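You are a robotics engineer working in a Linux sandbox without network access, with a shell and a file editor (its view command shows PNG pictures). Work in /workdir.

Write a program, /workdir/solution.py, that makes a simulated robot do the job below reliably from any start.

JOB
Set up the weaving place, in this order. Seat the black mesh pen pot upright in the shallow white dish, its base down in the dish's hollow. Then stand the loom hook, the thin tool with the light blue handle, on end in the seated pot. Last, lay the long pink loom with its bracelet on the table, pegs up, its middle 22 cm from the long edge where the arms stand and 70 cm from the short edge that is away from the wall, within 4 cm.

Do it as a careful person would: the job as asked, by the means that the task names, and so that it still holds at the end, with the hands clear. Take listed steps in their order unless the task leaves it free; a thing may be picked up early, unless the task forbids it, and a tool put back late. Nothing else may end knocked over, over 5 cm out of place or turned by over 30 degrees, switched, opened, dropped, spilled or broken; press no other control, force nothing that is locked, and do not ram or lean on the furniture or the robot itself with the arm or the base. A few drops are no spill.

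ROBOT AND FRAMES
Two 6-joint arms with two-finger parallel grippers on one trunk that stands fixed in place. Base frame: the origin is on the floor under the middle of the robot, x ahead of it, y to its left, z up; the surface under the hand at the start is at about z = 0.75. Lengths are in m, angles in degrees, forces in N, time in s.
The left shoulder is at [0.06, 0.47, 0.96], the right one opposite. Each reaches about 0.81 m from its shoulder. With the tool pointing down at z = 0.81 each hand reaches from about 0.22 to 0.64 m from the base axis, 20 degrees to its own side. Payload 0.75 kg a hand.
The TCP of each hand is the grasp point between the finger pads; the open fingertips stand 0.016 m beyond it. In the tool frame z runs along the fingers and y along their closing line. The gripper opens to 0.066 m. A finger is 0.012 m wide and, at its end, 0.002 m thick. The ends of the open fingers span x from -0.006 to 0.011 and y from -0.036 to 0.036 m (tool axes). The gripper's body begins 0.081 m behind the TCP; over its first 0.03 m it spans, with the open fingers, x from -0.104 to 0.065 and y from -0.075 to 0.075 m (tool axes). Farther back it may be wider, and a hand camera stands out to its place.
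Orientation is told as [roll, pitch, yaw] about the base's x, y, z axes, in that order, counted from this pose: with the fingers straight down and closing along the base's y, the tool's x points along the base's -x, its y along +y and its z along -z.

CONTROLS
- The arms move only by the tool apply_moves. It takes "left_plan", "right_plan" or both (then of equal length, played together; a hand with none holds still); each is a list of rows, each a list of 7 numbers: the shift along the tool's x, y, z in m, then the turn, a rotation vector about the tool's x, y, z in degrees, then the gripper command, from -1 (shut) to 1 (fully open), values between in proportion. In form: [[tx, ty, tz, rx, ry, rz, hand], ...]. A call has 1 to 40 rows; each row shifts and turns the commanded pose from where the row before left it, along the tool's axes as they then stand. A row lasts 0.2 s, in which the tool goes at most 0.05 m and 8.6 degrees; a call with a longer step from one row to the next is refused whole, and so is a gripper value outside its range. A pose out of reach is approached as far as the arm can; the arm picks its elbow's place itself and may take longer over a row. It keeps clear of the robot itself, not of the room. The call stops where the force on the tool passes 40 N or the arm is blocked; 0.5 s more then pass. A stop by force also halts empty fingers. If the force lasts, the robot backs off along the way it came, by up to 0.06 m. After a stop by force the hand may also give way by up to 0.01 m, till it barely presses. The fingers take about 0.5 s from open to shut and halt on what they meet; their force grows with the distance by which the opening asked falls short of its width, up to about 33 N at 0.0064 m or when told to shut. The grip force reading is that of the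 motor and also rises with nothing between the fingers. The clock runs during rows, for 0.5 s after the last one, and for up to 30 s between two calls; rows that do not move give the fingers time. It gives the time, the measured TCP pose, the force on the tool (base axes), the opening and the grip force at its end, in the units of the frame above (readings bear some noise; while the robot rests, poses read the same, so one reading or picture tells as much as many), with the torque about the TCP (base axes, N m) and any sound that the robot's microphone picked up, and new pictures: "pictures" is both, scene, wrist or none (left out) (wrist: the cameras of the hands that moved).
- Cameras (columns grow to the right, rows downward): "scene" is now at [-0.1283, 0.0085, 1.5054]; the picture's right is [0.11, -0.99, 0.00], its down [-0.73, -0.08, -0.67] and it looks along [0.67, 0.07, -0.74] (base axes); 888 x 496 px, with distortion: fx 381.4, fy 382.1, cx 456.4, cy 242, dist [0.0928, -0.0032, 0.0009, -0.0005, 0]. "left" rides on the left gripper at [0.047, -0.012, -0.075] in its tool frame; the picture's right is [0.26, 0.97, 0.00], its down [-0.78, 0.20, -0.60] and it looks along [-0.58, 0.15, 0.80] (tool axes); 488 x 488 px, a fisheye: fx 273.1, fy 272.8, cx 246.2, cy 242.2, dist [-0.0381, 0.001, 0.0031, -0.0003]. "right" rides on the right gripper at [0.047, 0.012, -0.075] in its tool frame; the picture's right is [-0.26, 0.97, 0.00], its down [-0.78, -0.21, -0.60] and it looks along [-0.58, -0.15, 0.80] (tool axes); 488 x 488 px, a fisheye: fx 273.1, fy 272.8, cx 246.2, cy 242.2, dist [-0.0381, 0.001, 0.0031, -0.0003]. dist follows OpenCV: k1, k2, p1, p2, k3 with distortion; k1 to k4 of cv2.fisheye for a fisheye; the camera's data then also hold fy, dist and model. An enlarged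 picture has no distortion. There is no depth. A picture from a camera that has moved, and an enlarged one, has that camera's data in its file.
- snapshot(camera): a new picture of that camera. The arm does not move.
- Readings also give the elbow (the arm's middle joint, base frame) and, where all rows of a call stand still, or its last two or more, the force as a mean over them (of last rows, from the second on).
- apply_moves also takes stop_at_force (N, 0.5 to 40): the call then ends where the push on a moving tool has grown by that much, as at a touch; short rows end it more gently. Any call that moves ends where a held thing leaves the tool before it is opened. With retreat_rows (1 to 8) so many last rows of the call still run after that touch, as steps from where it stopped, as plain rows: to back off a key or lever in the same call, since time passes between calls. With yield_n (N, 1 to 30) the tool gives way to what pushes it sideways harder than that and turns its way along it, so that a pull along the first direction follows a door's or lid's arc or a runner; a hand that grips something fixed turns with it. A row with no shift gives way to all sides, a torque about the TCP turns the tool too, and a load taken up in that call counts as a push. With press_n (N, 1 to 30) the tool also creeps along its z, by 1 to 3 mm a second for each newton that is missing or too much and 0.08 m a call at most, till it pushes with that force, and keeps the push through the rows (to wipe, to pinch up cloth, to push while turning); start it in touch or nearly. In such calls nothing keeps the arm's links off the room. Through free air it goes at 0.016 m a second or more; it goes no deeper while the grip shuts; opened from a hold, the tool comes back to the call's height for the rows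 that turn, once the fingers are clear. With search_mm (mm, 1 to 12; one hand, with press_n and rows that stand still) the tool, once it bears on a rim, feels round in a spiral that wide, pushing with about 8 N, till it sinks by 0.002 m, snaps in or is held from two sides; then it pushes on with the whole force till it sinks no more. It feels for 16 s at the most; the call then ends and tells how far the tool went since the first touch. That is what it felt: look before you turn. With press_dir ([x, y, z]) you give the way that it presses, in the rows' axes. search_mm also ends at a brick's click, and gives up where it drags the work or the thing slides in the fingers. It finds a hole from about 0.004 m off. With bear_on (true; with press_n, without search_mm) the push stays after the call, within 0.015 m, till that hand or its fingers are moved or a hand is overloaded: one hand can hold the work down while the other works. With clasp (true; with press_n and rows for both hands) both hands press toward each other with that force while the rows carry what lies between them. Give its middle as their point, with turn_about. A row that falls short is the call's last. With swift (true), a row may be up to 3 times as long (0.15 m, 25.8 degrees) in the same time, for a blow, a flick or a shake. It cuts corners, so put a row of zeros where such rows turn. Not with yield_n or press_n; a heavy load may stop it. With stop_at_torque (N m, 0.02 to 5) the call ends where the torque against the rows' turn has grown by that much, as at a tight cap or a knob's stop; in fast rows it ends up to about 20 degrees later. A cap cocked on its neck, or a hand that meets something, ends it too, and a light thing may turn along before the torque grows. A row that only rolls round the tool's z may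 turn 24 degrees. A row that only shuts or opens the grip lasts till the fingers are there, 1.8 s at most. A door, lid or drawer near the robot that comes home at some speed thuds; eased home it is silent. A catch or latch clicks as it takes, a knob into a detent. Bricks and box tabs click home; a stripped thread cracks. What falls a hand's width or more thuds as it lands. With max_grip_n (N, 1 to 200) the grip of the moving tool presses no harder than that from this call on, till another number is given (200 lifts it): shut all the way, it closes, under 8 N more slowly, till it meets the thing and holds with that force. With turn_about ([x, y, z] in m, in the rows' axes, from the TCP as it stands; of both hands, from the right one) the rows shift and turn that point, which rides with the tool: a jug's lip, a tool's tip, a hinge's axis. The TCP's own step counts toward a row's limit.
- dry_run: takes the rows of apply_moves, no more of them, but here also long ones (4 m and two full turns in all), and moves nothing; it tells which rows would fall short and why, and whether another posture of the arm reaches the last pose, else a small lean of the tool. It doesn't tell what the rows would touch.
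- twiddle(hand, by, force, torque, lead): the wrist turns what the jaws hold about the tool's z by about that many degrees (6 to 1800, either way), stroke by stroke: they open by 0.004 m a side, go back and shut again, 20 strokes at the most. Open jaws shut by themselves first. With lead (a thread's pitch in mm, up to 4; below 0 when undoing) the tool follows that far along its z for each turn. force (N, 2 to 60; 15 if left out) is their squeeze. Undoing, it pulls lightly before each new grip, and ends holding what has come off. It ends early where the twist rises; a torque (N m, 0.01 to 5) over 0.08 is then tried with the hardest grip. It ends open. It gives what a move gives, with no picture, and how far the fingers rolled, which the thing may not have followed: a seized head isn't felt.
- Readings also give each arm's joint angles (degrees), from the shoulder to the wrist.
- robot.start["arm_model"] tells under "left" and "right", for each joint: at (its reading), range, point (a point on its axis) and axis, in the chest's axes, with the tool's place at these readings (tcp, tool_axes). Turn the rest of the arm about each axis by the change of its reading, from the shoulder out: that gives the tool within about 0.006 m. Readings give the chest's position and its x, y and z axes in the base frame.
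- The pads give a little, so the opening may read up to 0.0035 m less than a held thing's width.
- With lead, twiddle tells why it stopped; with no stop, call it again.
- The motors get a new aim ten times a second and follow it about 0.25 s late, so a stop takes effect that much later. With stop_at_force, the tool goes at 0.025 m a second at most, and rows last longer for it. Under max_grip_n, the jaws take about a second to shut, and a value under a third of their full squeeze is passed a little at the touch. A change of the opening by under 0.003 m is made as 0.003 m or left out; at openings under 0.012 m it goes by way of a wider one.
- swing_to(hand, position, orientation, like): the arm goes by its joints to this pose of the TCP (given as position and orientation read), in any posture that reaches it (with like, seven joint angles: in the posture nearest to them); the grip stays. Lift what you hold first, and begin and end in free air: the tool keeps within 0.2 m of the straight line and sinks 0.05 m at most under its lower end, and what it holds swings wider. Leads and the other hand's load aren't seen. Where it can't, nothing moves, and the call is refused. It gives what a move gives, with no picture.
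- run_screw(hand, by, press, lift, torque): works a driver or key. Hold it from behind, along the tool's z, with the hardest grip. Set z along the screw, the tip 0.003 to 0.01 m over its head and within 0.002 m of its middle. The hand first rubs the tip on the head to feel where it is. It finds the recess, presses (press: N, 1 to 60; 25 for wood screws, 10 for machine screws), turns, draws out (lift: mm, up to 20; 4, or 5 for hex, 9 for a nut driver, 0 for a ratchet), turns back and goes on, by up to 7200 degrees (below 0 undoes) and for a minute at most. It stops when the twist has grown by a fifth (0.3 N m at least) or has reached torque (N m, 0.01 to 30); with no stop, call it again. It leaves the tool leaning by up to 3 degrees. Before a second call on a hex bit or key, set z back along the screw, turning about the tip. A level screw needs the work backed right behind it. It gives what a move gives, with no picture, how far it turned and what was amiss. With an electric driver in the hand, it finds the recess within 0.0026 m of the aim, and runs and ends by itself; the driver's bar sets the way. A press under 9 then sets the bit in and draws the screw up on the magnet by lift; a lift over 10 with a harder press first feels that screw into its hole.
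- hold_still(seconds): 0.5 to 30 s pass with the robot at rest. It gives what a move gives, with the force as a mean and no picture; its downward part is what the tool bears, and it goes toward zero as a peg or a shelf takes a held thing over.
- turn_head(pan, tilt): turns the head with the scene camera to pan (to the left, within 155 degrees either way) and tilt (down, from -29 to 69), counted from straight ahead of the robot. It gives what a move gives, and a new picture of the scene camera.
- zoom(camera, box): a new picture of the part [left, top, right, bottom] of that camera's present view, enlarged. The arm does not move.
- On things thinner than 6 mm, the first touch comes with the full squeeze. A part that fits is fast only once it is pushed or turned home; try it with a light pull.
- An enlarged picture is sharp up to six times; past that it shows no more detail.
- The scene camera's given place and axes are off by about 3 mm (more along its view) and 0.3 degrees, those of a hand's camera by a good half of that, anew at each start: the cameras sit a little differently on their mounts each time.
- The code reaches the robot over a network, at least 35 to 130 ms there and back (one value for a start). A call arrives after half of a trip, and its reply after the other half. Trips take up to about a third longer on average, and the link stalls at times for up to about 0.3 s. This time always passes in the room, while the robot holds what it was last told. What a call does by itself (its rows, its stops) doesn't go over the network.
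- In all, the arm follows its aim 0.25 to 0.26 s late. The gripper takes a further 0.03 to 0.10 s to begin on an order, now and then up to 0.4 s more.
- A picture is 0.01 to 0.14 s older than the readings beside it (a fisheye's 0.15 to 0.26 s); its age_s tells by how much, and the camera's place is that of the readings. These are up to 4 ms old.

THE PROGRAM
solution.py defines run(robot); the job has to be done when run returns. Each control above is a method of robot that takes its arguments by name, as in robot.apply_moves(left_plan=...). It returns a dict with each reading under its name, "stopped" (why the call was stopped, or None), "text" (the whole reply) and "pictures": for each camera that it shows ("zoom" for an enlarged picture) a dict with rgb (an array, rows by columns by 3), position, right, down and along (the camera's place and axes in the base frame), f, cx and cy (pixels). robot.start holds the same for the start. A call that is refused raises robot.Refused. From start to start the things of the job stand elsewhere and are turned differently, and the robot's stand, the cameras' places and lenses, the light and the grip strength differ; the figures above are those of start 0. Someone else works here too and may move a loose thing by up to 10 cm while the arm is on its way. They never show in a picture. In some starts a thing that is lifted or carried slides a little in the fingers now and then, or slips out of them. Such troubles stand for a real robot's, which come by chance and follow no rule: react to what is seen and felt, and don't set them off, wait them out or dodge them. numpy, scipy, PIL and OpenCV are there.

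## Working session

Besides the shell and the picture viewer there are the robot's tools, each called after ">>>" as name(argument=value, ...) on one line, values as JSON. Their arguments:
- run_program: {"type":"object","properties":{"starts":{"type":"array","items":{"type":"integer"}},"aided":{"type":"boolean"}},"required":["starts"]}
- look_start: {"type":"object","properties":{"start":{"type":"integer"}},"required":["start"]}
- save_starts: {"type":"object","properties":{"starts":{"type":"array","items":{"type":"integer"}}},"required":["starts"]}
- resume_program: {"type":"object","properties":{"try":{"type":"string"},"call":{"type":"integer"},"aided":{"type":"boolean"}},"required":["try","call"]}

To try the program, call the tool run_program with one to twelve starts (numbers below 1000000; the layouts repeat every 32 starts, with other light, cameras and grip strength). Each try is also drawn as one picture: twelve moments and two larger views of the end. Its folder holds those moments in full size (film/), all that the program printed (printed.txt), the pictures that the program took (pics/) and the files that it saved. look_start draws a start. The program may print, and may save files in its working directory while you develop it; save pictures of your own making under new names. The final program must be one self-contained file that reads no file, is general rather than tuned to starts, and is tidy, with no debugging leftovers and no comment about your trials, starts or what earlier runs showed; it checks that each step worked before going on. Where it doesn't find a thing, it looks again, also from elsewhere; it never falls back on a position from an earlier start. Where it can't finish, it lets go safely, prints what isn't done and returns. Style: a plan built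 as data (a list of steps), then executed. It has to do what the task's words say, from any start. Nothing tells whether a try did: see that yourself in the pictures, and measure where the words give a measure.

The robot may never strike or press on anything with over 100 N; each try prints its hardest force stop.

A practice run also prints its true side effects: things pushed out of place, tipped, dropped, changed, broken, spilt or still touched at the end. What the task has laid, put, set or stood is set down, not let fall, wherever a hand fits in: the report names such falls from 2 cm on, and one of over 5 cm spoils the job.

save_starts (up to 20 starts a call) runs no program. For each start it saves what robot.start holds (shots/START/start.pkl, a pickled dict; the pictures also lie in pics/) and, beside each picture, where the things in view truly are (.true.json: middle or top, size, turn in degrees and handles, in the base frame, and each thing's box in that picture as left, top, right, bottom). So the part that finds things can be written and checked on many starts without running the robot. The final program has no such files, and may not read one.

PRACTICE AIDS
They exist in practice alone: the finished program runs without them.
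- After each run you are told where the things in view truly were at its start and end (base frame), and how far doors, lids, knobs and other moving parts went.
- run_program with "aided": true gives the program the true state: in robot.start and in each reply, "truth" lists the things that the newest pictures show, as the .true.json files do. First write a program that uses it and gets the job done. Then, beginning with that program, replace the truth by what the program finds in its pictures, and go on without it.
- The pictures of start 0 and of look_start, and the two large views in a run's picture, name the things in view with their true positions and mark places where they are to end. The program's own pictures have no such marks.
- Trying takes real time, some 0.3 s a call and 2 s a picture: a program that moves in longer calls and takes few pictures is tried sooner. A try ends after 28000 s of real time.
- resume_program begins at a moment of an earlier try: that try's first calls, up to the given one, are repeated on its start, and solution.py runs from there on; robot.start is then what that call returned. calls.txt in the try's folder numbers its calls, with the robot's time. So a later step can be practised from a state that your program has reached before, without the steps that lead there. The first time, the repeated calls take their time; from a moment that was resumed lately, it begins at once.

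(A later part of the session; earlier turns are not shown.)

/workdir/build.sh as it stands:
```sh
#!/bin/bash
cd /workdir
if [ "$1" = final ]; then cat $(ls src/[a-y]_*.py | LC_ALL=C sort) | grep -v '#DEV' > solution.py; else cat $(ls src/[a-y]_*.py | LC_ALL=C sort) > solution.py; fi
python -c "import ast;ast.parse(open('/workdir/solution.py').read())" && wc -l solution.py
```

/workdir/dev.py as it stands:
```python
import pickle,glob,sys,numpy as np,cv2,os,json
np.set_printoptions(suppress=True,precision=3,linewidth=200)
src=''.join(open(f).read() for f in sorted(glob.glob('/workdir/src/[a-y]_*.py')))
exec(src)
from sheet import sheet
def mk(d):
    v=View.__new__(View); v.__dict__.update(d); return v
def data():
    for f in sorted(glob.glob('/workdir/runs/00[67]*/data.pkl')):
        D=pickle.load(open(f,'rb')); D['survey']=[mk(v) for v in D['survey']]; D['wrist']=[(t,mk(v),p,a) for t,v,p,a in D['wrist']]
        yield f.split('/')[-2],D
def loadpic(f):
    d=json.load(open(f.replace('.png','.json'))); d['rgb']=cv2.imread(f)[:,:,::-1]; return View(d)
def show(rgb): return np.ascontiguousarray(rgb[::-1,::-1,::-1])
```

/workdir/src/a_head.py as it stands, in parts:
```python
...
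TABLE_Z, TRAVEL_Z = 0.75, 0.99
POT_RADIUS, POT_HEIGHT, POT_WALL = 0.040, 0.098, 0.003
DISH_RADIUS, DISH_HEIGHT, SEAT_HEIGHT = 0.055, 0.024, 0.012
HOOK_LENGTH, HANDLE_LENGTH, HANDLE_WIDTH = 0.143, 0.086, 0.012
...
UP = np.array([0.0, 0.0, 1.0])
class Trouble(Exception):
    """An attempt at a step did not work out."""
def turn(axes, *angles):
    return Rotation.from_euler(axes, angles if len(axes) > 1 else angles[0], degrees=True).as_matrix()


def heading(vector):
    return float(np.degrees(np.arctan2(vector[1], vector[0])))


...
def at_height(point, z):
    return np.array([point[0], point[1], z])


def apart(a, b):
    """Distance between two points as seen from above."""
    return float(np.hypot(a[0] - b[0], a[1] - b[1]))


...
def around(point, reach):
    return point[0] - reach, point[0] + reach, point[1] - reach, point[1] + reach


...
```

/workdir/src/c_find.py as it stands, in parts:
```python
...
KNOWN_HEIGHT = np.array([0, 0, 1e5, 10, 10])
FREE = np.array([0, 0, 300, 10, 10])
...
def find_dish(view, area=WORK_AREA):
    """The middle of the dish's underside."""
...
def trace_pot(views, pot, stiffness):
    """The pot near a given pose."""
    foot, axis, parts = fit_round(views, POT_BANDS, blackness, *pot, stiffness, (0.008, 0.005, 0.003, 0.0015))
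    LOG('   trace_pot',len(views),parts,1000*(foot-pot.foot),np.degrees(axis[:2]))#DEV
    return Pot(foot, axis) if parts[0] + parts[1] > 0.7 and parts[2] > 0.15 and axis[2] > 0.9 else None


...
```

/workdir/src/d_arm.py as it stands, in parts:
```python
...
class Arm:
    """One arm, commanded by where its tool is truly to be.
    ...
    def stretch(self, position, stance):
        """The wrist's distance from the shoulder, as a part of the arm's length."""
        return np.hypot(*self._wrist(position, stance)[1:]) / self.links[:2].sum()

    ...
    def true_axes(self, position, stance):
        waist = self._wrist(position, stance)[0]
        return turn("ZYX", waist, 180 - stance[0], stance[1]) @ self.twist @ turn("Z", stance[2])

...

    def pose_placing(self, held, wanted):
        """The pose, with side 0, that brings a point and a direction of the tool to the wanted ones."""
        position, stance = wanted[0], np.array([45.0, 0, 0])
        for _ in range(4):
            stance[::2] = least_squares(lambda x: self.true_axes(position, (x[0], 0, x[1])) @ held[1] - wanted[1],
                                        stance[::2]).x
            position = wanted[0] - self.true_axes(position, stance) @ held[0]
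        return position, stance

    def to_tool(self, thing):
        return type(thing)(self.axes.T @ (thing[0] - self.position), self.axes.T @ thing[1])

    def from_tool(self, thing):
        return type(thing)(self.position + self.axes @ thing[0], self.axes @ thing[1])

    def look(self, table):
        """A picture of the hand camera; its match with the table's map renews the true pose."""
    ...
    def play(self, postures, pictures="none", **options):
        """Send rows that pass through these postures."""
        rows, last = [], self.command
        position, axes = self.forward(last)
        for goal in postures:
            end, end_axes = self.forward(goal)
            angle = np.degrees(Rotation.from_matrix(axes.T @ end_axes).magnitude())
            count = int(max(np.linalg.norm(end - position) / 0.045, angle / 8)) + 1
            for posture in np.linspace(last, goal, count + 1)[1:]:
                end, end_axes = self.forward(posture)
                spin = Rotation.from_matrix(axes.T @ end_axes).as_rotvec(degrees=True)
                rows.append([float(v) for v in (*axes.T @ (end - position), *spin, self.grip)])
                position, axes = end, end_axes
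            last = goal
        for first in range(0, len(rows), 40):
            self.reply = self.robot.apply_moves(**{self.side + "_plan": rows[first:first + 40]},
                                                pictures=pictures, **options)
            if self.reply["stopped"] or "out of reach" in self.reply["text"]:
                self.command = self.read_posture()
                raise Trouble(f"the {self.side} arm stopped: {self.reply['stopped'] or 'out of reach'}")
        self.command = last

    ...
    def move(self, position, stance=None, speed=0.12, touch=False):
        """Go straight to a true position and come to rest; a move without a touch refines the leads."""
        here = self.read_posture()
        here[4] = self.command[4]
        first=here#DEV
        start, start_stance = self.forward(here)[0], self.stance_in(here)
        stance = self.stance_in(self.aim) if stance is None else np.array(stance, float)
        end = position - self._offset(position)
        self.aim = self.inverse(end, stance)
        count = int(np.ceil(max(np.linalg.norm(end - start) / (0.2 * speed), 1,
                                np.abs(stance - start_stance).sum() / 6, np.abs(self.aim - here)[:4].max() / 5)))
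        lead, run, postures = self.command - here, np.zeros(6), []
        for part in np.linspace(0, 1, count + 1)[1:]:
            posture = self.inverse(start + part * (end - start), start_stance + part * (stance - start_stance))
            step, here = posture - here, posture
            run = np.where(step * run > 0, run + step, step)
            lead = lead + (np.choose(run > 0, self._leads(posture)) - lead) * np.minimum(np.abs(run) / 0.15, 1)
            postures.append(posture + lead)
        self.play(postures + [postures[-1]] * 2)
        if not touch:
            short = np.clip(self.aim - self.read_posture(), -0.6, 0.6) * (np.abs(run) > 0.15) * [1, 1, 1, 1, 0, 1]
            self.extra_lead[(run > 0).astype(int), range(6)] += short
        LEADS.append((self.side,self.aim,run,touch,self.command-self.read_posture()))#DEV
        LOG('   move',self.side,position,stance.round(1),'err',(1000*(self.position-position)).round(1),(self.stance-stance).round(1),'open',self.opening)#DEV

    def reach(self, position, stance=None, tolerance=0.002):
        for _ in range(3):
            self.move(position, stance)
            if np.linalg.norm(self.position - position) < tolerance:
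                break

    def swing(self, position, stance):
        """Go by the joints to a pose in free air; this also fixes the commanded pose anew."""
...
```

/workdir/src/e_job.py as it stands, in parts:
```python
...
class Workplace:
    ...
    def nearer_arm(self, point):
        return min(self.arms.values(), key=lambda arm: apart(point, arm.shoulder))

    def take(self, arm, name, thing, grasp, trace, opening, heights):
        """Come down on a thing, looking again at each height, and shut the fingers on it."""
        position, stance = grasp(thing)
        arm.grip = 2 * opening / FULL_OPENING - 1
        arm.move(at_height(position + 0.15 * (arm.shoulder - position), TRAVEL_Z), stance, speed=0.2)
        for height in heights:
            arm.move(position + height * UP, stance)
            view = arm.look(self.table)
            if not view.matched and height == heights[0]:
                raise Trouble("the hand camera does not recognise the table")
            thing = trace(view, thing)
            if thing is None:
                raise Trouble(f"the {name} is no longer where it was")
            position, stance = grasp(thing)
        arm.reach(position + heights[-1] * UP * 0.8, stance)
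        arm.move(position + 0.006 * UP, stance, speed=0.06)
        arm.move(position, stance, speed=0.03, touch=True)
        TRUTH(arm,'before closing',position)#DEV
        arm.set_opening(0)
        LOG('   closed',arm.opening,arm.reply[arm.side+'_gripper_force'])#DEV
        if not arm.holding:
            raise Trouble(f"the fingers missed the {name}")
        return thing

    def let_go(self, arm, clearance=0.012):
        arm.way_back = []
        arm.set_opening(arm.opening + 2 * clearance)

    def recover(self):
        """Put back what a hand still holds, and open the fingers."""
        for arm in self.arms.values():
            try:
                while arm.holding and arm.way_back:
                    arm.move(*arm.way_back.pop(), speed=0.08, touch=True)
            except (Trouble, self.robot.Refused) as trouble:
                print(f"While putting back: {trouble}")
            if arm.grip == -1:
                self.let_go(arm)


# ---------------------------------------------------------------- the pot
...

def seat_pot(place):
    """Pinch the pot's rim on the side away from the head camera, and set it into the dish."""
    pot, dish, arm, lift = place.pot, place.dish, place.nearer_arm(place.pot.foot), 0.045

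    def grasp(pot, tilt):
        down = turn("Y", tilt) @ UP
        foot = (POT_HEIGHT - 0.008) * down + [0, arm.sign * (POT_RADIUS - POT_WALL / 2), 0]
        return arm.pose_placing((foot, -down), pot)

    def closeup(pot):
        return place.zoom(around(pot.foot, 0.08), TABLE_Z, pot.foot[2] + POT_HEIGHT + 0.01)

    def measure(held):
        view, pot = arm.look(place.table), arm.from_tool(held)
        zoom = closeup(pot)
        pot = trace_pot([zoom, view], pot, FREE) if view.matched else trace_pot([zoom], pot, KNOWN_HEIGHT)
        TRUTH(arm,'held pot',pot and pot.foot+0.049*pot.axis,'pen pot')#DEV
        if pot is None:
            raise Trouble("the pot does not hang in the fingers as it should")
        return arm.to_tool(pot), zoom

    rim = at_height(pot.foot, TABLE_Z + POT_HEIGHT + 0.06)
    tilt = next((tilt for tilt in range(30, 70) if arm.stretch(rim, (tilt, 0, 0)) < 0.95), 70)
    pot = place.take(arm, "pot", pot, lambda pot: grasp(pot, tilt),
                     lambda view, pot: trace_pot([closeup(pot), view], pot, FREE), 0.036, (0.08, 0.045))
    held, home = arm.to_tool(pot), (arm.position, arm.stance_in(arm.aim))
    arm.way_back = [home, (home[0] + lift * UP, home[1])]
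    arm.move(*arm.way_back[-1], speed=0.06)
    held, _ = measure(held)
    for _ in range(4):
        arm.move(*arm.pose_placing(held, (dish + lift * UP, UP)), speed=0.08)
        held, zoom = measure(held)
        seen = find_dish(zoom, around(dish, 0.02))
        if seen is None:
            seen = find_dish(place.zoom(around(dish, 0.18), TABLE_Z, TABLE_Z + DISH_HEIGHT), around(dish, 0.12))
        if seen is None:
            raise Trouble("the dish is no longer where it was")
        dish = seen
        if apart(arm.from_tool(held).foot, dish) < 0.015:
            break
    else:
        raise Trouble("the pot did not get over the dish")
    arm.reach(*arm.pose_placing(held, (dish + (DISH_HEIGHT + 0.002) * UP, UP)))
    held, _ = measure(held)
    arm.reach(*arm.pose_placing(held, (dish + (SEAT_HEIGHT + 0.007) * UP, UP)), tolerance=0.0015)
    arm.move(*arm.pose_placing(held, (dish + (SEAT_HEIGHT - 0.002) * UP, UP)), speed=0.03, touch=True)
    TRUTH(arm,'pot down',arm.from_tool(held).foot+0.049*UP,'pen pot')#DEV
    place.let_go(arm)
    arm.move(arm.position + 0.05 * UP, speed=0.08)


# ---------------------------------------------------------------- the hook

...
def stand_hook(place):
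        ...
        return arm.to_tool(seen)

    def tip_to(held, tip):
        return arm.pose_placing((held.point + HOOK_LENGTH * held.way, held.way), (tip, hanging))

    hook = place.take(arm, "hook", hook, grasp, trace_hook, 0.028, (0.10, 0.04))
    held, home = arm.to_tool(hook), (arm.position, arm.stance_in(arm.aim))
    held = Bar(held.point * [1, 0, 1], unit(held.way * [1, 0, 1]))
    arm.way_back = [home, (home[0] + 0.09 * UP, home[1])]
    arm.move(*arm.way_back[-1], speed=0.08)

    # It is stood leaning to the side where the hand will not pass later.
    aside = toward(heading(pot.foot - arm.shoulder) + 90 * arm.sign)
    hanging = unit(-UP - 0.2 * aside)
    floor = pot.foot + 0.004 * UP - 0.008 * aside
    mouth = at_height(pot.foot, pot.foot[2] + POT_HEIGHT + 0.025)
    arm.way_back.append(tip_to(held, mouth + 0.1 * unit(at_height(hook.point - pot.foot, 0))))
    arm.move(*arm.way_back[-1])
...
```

View /workdir/v/s.png

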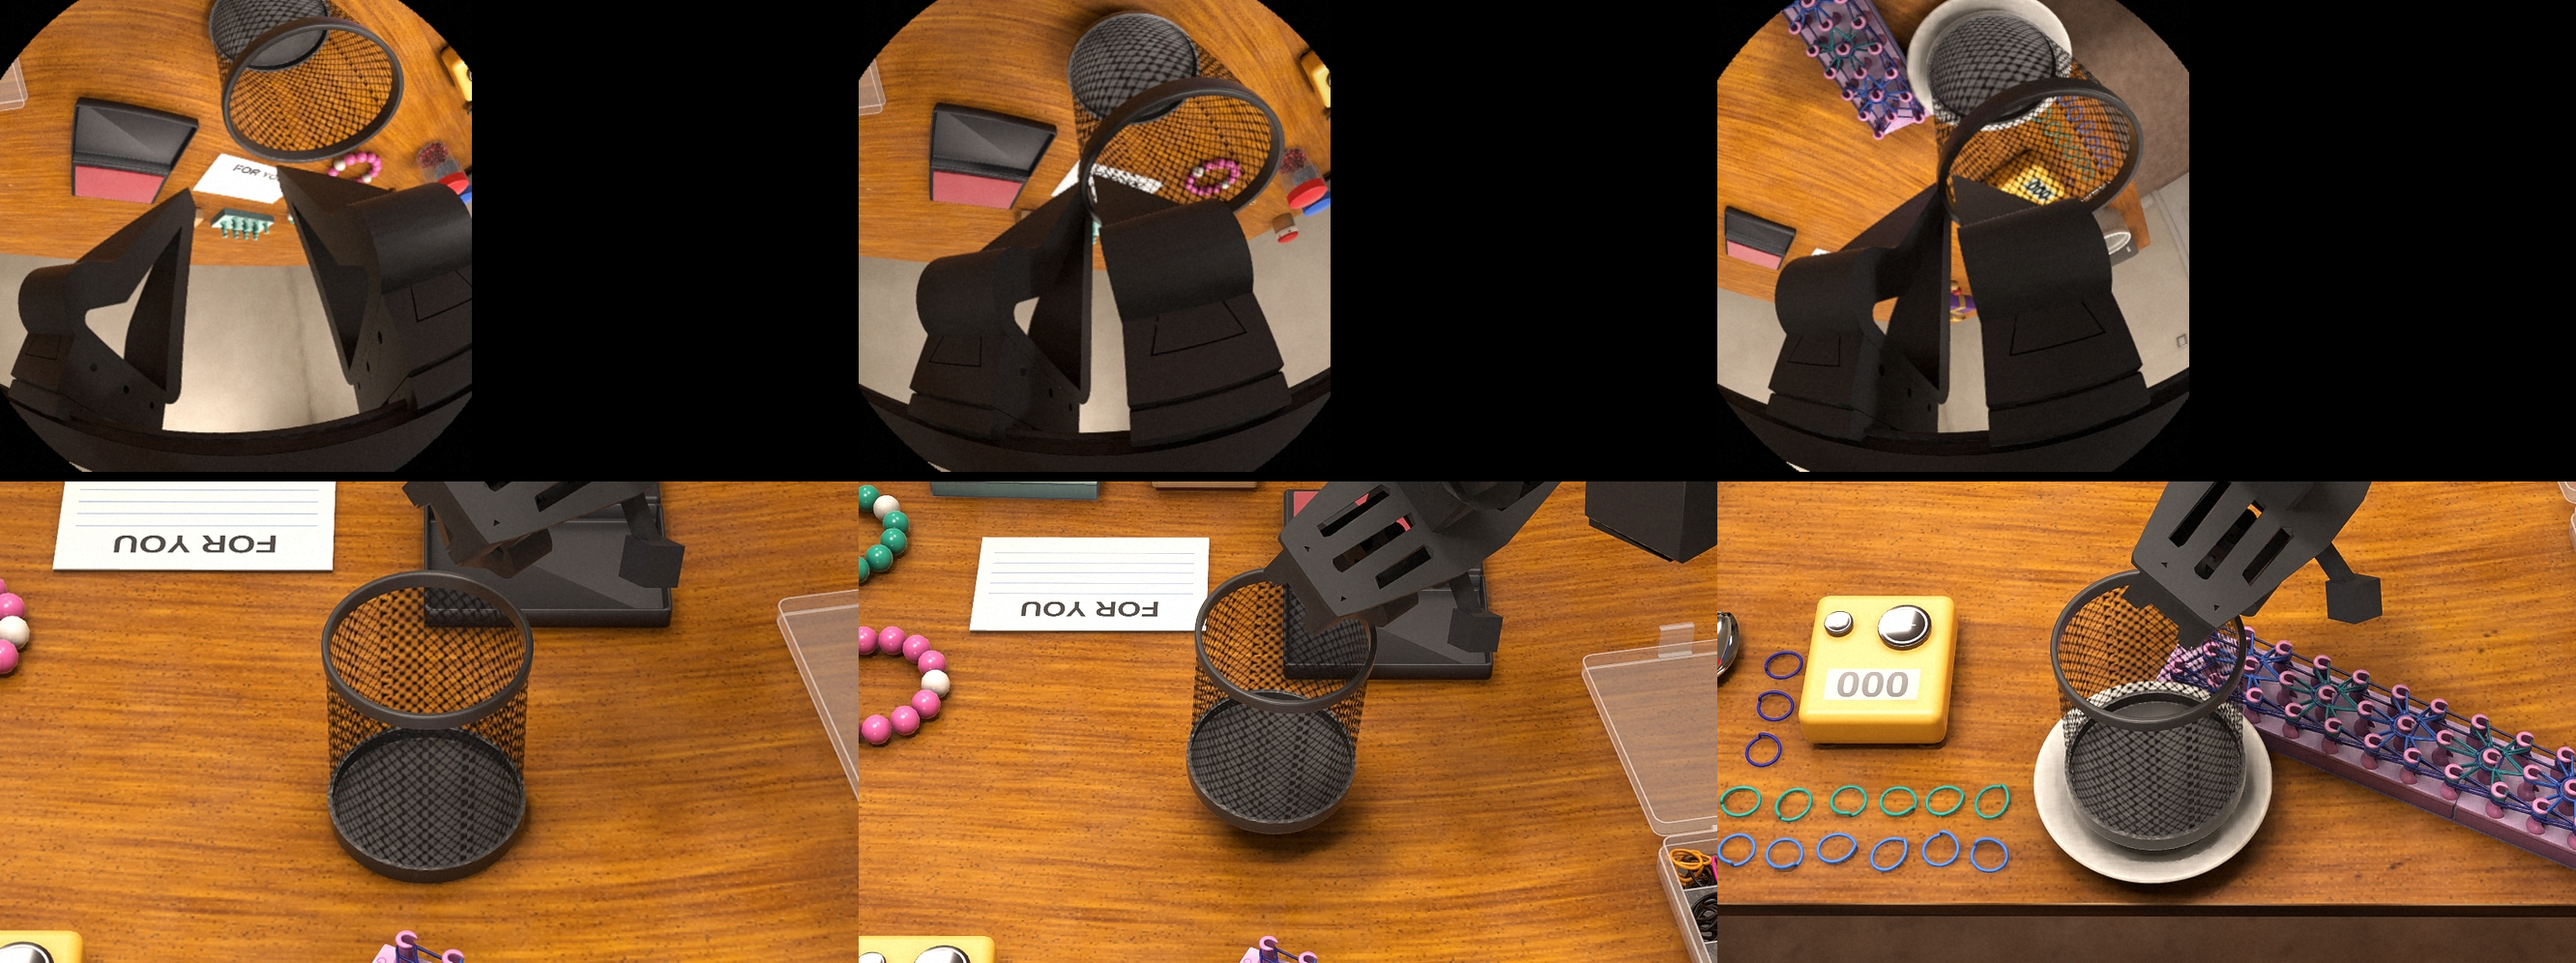

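```bash
cd /workdir && cat > src/a_zdev.py <<'E'
import pickle,builtins#DEV
np.set_printoptions(suppress=True,precision=3,linewidth=200)#DEV
LEADS=[]#DEV
def LOG(*a):#DEV
    with open('log.txt','a') as f: builtins.print(*[np.round(x,3) if isinstance(x,(np.ndarray,float,np.floating)) else x for x in a],file=f)#DEV
def print(*a):#DEV
    LOG(*a)#DEV
    if not str(a[0]).startswith('Going'): builtins.print(*a)#DEV
def TRUTH(arm,tag,est,name=None):#DEV
    if 'truth' not in arm.robot.start or name is None or est is None: return#DEV
    T={t['name']:t for t in arm.robot.snapshot(camera='scene')['truth']}#DEV
    if name in T: LOG('   TRUTH',tag,'est-true',(1000*(est-np.array(T[name]['centre']))).round(1),'tilt',T[name]['tilt'],'yaw',T[name]['yaw'],T[name]['foot_top_z'])#DEV
E
python - <<'E'
s=open('/workdir/dev.py').read()
s=s.replace("exec(src)","exec(src)\nprint=builtins.print\nLOG=lambda *a:None")
open('/workdir/dev.py','w').write(s)
s=open('/workdir/src/d_arm.py').read()
a=s.index('    def pose_placing'); b=s.index('    def to_tool')
s=s[:a]+'''    def pose_placing(self, held, wanted, side=0.0):
        """The pose that brings a point and a direction in the tool's frame to the wanted ones."""
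        position, stance = wanted[0], np.array([45.0, side, 0])
        for _ in range(4):
            stance[::2] = least_squares(lambda x: self.true_axes(position, (x[0], side, x[1])) @ held[1] - wanted[1],
                                        stance[::2]).x
            position = wanted[0] - self.true_axes(position, stance) @ held[0]
        return position, stance

'''+s[b:]
s=s.replace('''                raise Trouble(f"the {self.side} arm stopped''','''                LOG(self.reply["text"])#DEV
                raise Trouble(f"the {self.side} arm stopped''')
s=s.replace("LOG('   move',self.side,","LOG('   move',self.reply['time'],self.side,")
open('/workdir/src/d_arm.py','w').write(s)

s=open('/workdir/src/e_job.py').read()
s=s.replace('''        arm.reach(position + heights[-1] * UP * 0.8, stance)
''','''        arm.move(position + 0.7 * heights[-1] * UP, stance)
''')
s=s.replace('''            try:
                while arm.holding and arm.way_back:
                    arm.move(*arm.way_back.pop(), speed=0.08, touch=True)
            except (Trouble, self.robot.Refused) as trouble:
                print(f"While putting back: {trouble}")
''','''            while arm.holding and arm.way_back:
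                pose = arm.way_back.pop()
                try:
                    arm.move(*pose, speed=0.08, touch=True)
                except Trouble:
                    if arm.holding and arm.way_back:
                        arm.swing(*pose)
''')
a=s.index('def seat_pot'); b=s.index('# ---------------------------------------------------------------- the hook')
s=s[:a]+'''def seat_pot(place):
    """Pinch the pot's rim on the side away from the head camera, and set it into the dish."""
    pot, dish, arm, lift = place.pot, place.dish, place.nearer_arm(place.pot.foot), 0.045
    side = -20 * arm.sign  # keeps the wrist bent

    def grasp(pot):
        down = turn("Y", tilt) @ UP
        foot = (POT_HEIGHT - 0.013) * down + [0, arm.sign * (POT_RADIUS - POT_WALL / 2), 0]
        return arm.pose_placing((foot, -down), pot, side)

    def foot_to(point):
        return arm.pose_placing(held, (point, UP), side)

    def closeup(pot):
        return place.zoom(around(pot.foot, 0.08), TABLE_Z, pot.foot[2] + POT_HEIGHT + 0.01)

    def measure():
        view, pot = arm.look(place.table), arm.from_tool(held)
        zoom = closeup(pot)
        pot = trace_pot([zoom, view], pot, FREE) if view.matched else trace_pot([zoom], pot, KNOWN_HEIGHT)
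        TRUTH(arm,'held pot',pot and pot.foot+0.049*pot.axis,'pen pot')#DEV
        if pot is None:
            raise Trouble("the pot does not hang in the fingers as it should")
        return arm.to_tool(pot), zoom

    rim = at_height(pot.foot, TABLE_Z + POT_HEIGHT + 0.06)
    tilt = next((tilt for tilt in range(30, 70) if arm.stretch(rim, (tilt - 5, side, 0)) < 0.96), 70)
    pot = place.take(arm, "pot", pot, grasp, lambda view, pot: trace_pot([closeup(pot), view], pot, FREE),
                     0.036, (0.085, 0.05))
    held = arm.to_tool(pot)
    held, _ = measure()#DEV
    arm.move(*foot_to(pot.foot + 0.015 * UP), speed=0.06)#DEV
    held, _ = measure()#DEV
    arm.move(*foot_to(pot.foot + lift * UP), speed=0.06)
    held, _ = measure()
    arm.way_back = [foot_to(pot.foot), foot_to(pot.foot + lift * UP)]
    arm.move(*arm.way_back[-1], speed=0.06)
    for _ in range(4):
        arm.move(*foot_to(dish + lift * UP), speed=0.08)
        held, zoom = measure()
        seen = find_dish(zoom, around(dish, 0.02))
        if seen is None:
            seen = find_dish(place.zoom(around(dish, 0.18), TABLE_Z, TABLE_Z + DISH_HEIGHT), around(dish, 0.12))
        if seen is None:
            raise Trouble("the dish is no longer where it was")
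        LOG('   dish',1000*(seen-dish))#DEV
        dish = seen
        if apart(arm.from_tool(held).foot, dish) < 0.015:
            break
    else:
        raise Trouble("the pot did not get over the dish")
    arm.move(*foot_to(dish + (SEAT_HEIGHT + 0.015) * UP))
    held, _ = measure()
    arm.reach(*foot_to(dish + (SEAT_HEIGHT + 0.007) * UP))
    arm.move(*foot_to(dish + (SEAT_HEIGHT - 0.002) * UP), speed=0.03, touch=True)
    TRUTH(arm,'pot down',arm.from_tool(held).foot+0.049*UP,'pen pot')#DEV
    place.let_go(arm)
    arm.move(arm.position + 0.05 * UP, speed=0.08)


'''+s[b:]
s=s.replace('''    arm.way_back = [home, (home[0] + 0.09 * UP, home[1])]
''','''    arm.way_back = [home, (home[0] + 0.09 * UP, home[1] * [1, 0, 1])]
''')
open('/workdir/src/e_job.py','w').write(s)
s=open('/workdir/src/a_head.py').read()
s=s.replace("0.055, 0.024, 0.012","0.055, 0.024, 0.014")
open('/workdir/src/a_head.py','w').write(s)
E
python - <<'E'
import sys; sys.path.insert(0,'/workdir')
from dev import *
class R: start=pickle.load(open('/workdir/shots/0/start.pkl','rb'))
for sd in ('right','left'):
    a=Arm(R,sd); p=np.array([0.54,0,0.84])
    print(sd,heading(p-a.shoulder),heading(a.true_axes(p,(35,-20*a.sign,0))[:,2]))
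E
./build.sh
```

```text
right 44.397035736089485 70.957248593033
left -44.38484789954271 -70.94654600036876
1111 solution.py
```

>>> run_program(starts=[0,2,3,5], aided=true)

```text
start 0: the program ran to its end; ended at 69 s after 62 calls; force stops 4, the hardest at 40 N; side effects: none; picture: runs/009_start0/film.png
truly, at the start (base frame, m): pen pot middle [0.542, -0.006, 0.799], turned -21.0 degrees; dish top [0.36, 0.025, 0.758], turned -90.0 degrees; loom hook middle [0.328, -0.369, 0.756], turned -74.0 degrees; pot top [0.542, -0.006, 0.754], turned -21.0 degrees; pink peg loom middle [0.37, -0.118, 0.765], turned -27.0 degrees; craft table top [0.58, -0.19, 0.75], turned -90.0 degrees; starburst bracelet middle [0.37, -0.12, 0.774], turned -27.0 degrees; loom band middle [0.421, -0.256, 0.764], turned -101.0 degrees; loom band middle [0.413, -0.26, 0.761], turned -88.0 degrees; loom band middle [0.446, -0.246, 0.757], turned -81.0 degrees; loom band middle [0.444, -0.25, 0.758], turned -80.0 degrees; loom band middle [0.425, -0.292, 0.754], turned -81.0 degrees; loom band middle [0.453, -0.283, 0.754], turned -80.0 degrees; loom band middle [0.463, -0.278, 0.753], turned -81.0 degrees; clear bead box middle [0.475, -0.295, 0.76], turned -80.0 degrees; rubber band middle [0.325, 0.102, 0.751]
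truly, at the end (base frame, m): pen pot middle [0.542, -0.006, 0.799], turned -21.0 degrees; dish top [0.36, 0.025, 0.758], turned -90.0 degrees; loom hook middle [0.328, -0.369, 0.756], turned -74.0 degrees; pot top [0.542, -0.006, 0.754], turned -21.0 degrees; pink peg loom middle [0.37, -0.118, 0.765], turned -27.0 degrees; craft table top [0.58, -0.19, 0.75], turned -90.0 degrees; pencil middle [0.33, -0.53, 0.753], turned 180.0 degrees; clay pendant middle [0.388, -0.524, 0.753], turned -30.0 degrees; bead bowl middle [0.385, 0.36, 0.773], turned -90.0 degrees; felt dauber middle [0.465, -0.49, 0.782], turned -90.0 degrees; clay pendant middle [0.37, -0.604, 0.753], turned -130.0 degrees; bead scale middle [0.45, 0.535, 0.759], turned 90.0 degrees; letter bead middle [0.441, -0.393, 0.755], turned -96.0 degrees; rubber band middle [0.436, -0.349, 0.753]; blue lid middle [0.535, 0.385, 0.813], turned -90.0 degrees; gel pot lid middle [0.375, -0.675, 0.775], turned 90.0 degrees
truly, parts that move: ink pad lid turns from 0 (shut) to 180 (open) degrees: 180 at the start, 180 to 180 on the way, 180 at the end; count key slides from 0 (shut) to 2 (open) mm: -0 at the start, -0 to -0 on the way, -0 at the end; clear key slides from 0 (shut) to 2 (open) mm: -0 at the start, -0 to -0 on the way, -0 at the end; bead box lid turns from 0 (shut) to 186 (open) degrees: 186 at the start, 186 to 186 on the way, 186 at the end
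Trouble: a place is out of the right arm's reach
Trouble: the right arm stopped: stopped in row 4 (right hand): the force on the tool passed its limit at 40 N (the readings are from after the stop); the commanded pose is now the measured one
Trouble: the right arm stopped: stopped in row 3 (right hand): the force on the tool passed its limit at 40 N (the readings are from after the stop); the commanded pose is now the measured one
Trouble: the right arm stopped: stopped in row 3 (right hand): the force on the tool passed its limit at 40 N (the readings are from after the stop); the commanded pose is now the measured one
Trouble: the right arm stopped: stopped in row 3 (right hand): the force on the tool passed its limit at 40 N (the readings are from after the stop); the commanded pose is now the measured one
Trouble: a place is out of the right arm's reach
Trouble: a place is out of the right arm's reach
Trouble: a place is out of the right arm's reach
Not done: seat the pen pot in the dish.
Not done: stand the loom hook in the pot.
Not done: lay the loom in its place.

start 2: the program ran to its end; ended at 418 s after 279 calls; force stops 1, the hardest at 40 N; side effects: none; picture: runs/009_start2/film.png
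truly, at the start (base frame, m): pen pot middle [0.532, -0.079, 0.799], turned 99.0 degrees; dish top [0.36, 0.025, 0.758], turned -90.0 degrees; loom hook middle [0.34, -0.352, 0.756], turned -90.0 degrees; pot top [0.532, -0.079, 0.754], turned 99.0 degrees; pink peg loom middle [0.37, -0.118, 0.765], turned -27.0 degrees; craft table top [0.58, -0.19, 0.75], turned -90.0 degrees; bead dish middle [0.36, 0.025, 0.762], turned -90.0 degrees; rubber band middle [0.354, 0.102, 0.751]; count key middle [0.434, 0.148, 0.78], slid to -0.0 (shut 0.0, open 0.002); rubber band middle [0.325, 0.102, 0.751]; rubber band middle [0.354, 0.124, 0.751]; rubber band middle [0.328, 0.124, 0.751]; starburst bracelet middle [0.37, -0.12, 0.774], turned -27.0 degrees; rubber band middle [0.353, 0.146, 0.751]; band counter middle [0.42, 0.16, 0.764], turned 90.0 degrees; rubber band middle [0.326, 0.147, 0.751]
truly, at the end (base frame, m): pen pot middle [0.36, 0.025, 0.814], turned -140.0 degrees; dish top [0.36, 0.025, 0.758], turned -90.0 degrees; loom hook middle [0.354, -0.341, 0.756], turned -79.0 degrees; pot top [0.361, 0.027, 0.769], turned -140.0 degrees; pink peg loom middle [0.37, -0.118, 0.765], turned -27.0 degrees; craft table top [0.58, -0.19, 0.75], turned -90.0 degrees; pencil middle [0.33, -0.53, 0.753], turned 180.0 degrees; clay pendant middle [0.388, -0.524, 0.753], turned -30.0 degrees; bead bowl middle [0.385, 0.36, 0.773], turned -90.0 degrees; felt dauber middle [0.465, -0.49, 0.782], turned -90.0 degrees; clay pendant middle [0.37, -0.604, 0.753], turned -130.0 degrees; letter bead middle [0.428, -0.375, 0.755], turned 179.0 degrees; bead scale middle [0.45, 0.535, 0.759], turned 90.0 degrees; letter bead middle [0.441, -0.393, 0.755], turned -96.0 degrees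; letter bead middle [0.44, -0.383, 0.755], turned 32.0 degrees; letter bead middle [0.438, -0.374, 0.755], turned 55.0 degrees
truly, parts that move: count key slides from 0 (shut) to 2 (open) mm: -0 at the start, -0 to -0 on the way, -0 at the end; ink pad lid turns from 0 (shut) to 180 (open) degrees: 180 at the start, 180 to 180 on the way, 180 at the end; bead box lid turns from 0 (shut) to 186 (open) degrees: 186 at the start, 186 to 186 on the way, 186 at the end; clear key slides from 0 (shut) to 2 (open) mm: -0 at the start, -0 to -0 on the way, -0 at the end
Trouble: the pot does not hang in the fingers as it should
Trouble: the hook does not hang in the fingers as it should
Trouble: the hook does not hang in the fingers as it should
Trouble: the hook does not hang in the fingers as it should
Trouble: the hook does not hang in the fingers as it should
Trouble: the right arm stopped: stopped in row 1 (right hand): the force on the tool passed its limit at 40 N (the readings are from after the stop); the commanded pose is now the measured one
Trouble: the hook does not hang in the fingers as it should
Not done: stand the loom hook in the pot.
Not done: lay the loom in its place.

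start 3: the program ran to its end; ended at 103 s after 92 calls; force stops 0; side effects: none; picture: runs/009_start3/film.png
truly, at the start (base frame, m): pen pot middle [0.535, -0.03, 0.799], turned 56.0 degrees; dish top [0.36, 0.025, 0.758], turned -90.0 degrees; loom hook middle [0.336, -0.357, 0.756], turned 107.0 degrees; pot top [0.535, -0.03, 0.754], turned 56.0 degrees; pink peg loom middle [0.37, -0.118, 0.765], turned -27.0 degrees; craft table top [0.58, -0.19, 0.75], turned -90.0 degrees; count key middle [0.434, 0.148, 0.78], slid to -0.0 (shut 0.0, open 0.002); rubber band middle [0.325, 0.102, 0.751]; rubber band middle [0.328, 0.124, 0.751]; rubber band middle [0.354, 0.102, 0.751]; rubber band middle [0.354, 0.124, 0.751]; clear key middle [0.436, 0.18, 0.78], slid to -0.0 (shut 0.0, open 0.002); rubber band middle [0.326, 0.147, 0.751]; rubber band middle [0.353, 0.146, 0.751]; band counter middle [0.42, 0.16, 0.764], turned 90.0 degrees; bead dish middle [0.36, 0.025, 0.762], turned -90.0 degrees
truly, at the end (base frame, m): pen pot middle [0.535, -0.03, 0.799], turned 56.0 degrees; dish top [0.36, 0.025, 0.758], turned -90.0 degrees; loom hook middle [0.336, -0.357, 0.756], turned 107.0 degrees; pink peg loom middle [0.37, -0.118, 0.765], turned -27.0 degrees; craft table top [0.58, -0.19, 0.75], turned -90.0 degrees; pencil middle [0.33, -0.53, 0.753], turned 180.0 degrees; clay pendant middle [0.388, -0.524, 0.753], turned -30.0 degrees; bead bowl middle [0.385, 0.36, 0.773], turned -90.0 degrees; felt dauber middle [0.465, -0.49, 0.782], turned -90.0 degrees; clay pendant middle [0.37, -0.604, 0.753], turned -130.0 degrees; bead scale middle [0.45, 0.535, 0.759], turned 90.0 degrees; letter bead middle [0.428, -0.375, 0.755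], turned 179.0 degrees; letter bead middle [0.441, -0.393, 0.755], turned -96.0 degrees; letter bead middle [0.438, -0.374, 0.755], turned 55.0 degrees; gel pot lid middle [0.375, -0.675, 0.775], turned 90.0 degrees; letter bead middle [0.447, -0.371, 0.755], turned 38.0 degrees
truly, parts that move: count key slides from 0 (shut) to 2 (open) mm: -0 at the start, -0 to -0 on the way, -0 at the end; clear key slides from 0 (shut) to 2 (open) mm: -0 at the start, -0 to -0 on the way, -0 at the end
Trouble: a place is out of the right arm's reach
Trouble: a place is out of the right arm's reach
Trouble: a place is out of the right arm's reach
Trouble: a place is out of the right arm's reach
Trouble: a place is out of the right arm's reach
Trouble: a place is out of the right arm's reach
Trouble: a place is out of the right arm's reach
Trouble: a place is out of the right arm's reach
Not done: seat the pen pot in the dish.
Not done: stand the loom hook in the pot.
Not done: lay the loom in its place.

start 5: the program ran to its end; ended at 152 s after 134 calls; force stops 0; side effects: none; picture: runs/009_start5/film.png
truly, at the start (base frame, m): pen pot middle [0.512, 0.043, 0.799], turned 87.0 degrees; dish top [0.36, -0.025, 0.758], turned -90.0 degrees; loom hook middle [0.34, -0.402, 0.756], turned -90.0 degrees; pot top [0.512, 0.043, 0.754], turned 87.0 degrees; pink peg loom middle [0.37, -0.168, 0.765], turned -27.0 degrees; craft table top [0.58, -0.24, 0.75], turned -90.0 degrees; starburst bracelet middle [0.37, -0.17, 0.774], turned -27.0 degrees; bead scale middle [0.45, 0.485, 0.759], turned 90.0 degrees; bead scale tare button middle [0.536, 0.54, 0.769], slid to -0.0 (shut 0.0, open 0.002); clear bead box middle [0.475, -0.345,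 0.76], turned -80.0 degrees; bead dish middle [0.36, -0.025, 0.762], turned -90.0 degrees; dial middle [0.66, 0.54, 0.798], turned to 0.0 degrees (shut 0.0, open 355.0); kitchen timer middle [0.66, 0.54, 0.767], turned 90.0 degrees; blue lid middle [0.535, 0.335, 0.813], turned -90.0 degrees; bead box lid middle [0.614, -0.32, 0.759], turned to 186.0 degrees (shut 0.0, open 186.0); bead bowl middle [0.385, 0.31, 0.773], turned -90.0 degrees
truly, at the end (base frame, m): pen pot middle [0.516, 0.002, 0.799], turned 75.0 degrees; dish top [0.36, -0.025, 0.758], turned -90.0 degrees; loom hook middle [0.34, -0.402, 0.756], turned -90.0 degrees; pot top [0.516, 0.002, 0.754], turned 75.0 degrees; pink peg loom middle [0.37, -0.168, 0.765], turned -27.0 degrees; craft table top [0.58, -0.24, 0.75], turned -90.0 degrees; pencil middle [0.33, -0.58, 0.753], turned 180.0 degrees; clay pendant middle [0.388, -0.574, 0.753], turned -30.0 degrees; bead scale middle [0.45, 0.485, 0.759], turned 90.0 degrees; felt dauber middle [0.465, -0.54, 0.782], turned -90.0 degrees; bead bowl middle [0.385, 0.31, 0.773], turned -90.0 degrees; clay pendant middle [0.37, -0.654, 0.753], turned -130.0 degrees; blue lid middle [0.535, 0.335, 0.813], turned -90.0 degrees; clear bead box middle [0.475, -0.345, 0.76], turned -80.0 degrees; gel pot lid middle [0.375, -0.725, 0.775], turned 90.0 degrees; bead scale tare button middle [0.536, 0.54, 0.769], slid to -0.0 (shut 0.0, open 0.002)
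truly, parts that move: bead scale tare button slides from 0 (shut) to 2 (open) mm: -0 at the start, -0 to -0 on the way, -0 at the end; dial turns from 0 (shut) to 355 (open) degrees: 0 at the start, 0 to 0 on the way, 0 at the end; bead box lid turns from 0 (shut) to 186 (open) degrees: 186 at the start, 186 to 186 on the way, 186 at the end; clear key slides from 0 (shut) to 2 (open) mm: -0 at the start, -0 to -0 on the way, -0 at the end; count key slides from 0 (shut) to 2 (open) mm: -0 at the start, -0 to -0 on the way, -0 at the end; ink pad lid turns from 0 (shut) to 180 (open) degrees: 180 at the start, 180 to 180 on the way, 180 at the end
Trouble: the pot does not hang in the fingers as it should
Trouble: a place is out of the left arm's reach
Trouble: a place is out of the right arm's reach
Trouble: a place is out of the right arm's reach
Trouble: a place is out of the right arm's reach
Trouble: a place is out of the right arm's reach
Trouble: a place is out of the right arm's reach
Trouble: a place is out of the right arm's reach
Not done: seat the pen pot in the dish.
Not done: stand the loom hook in the pot.
Not done: lay the loom in its place.
```

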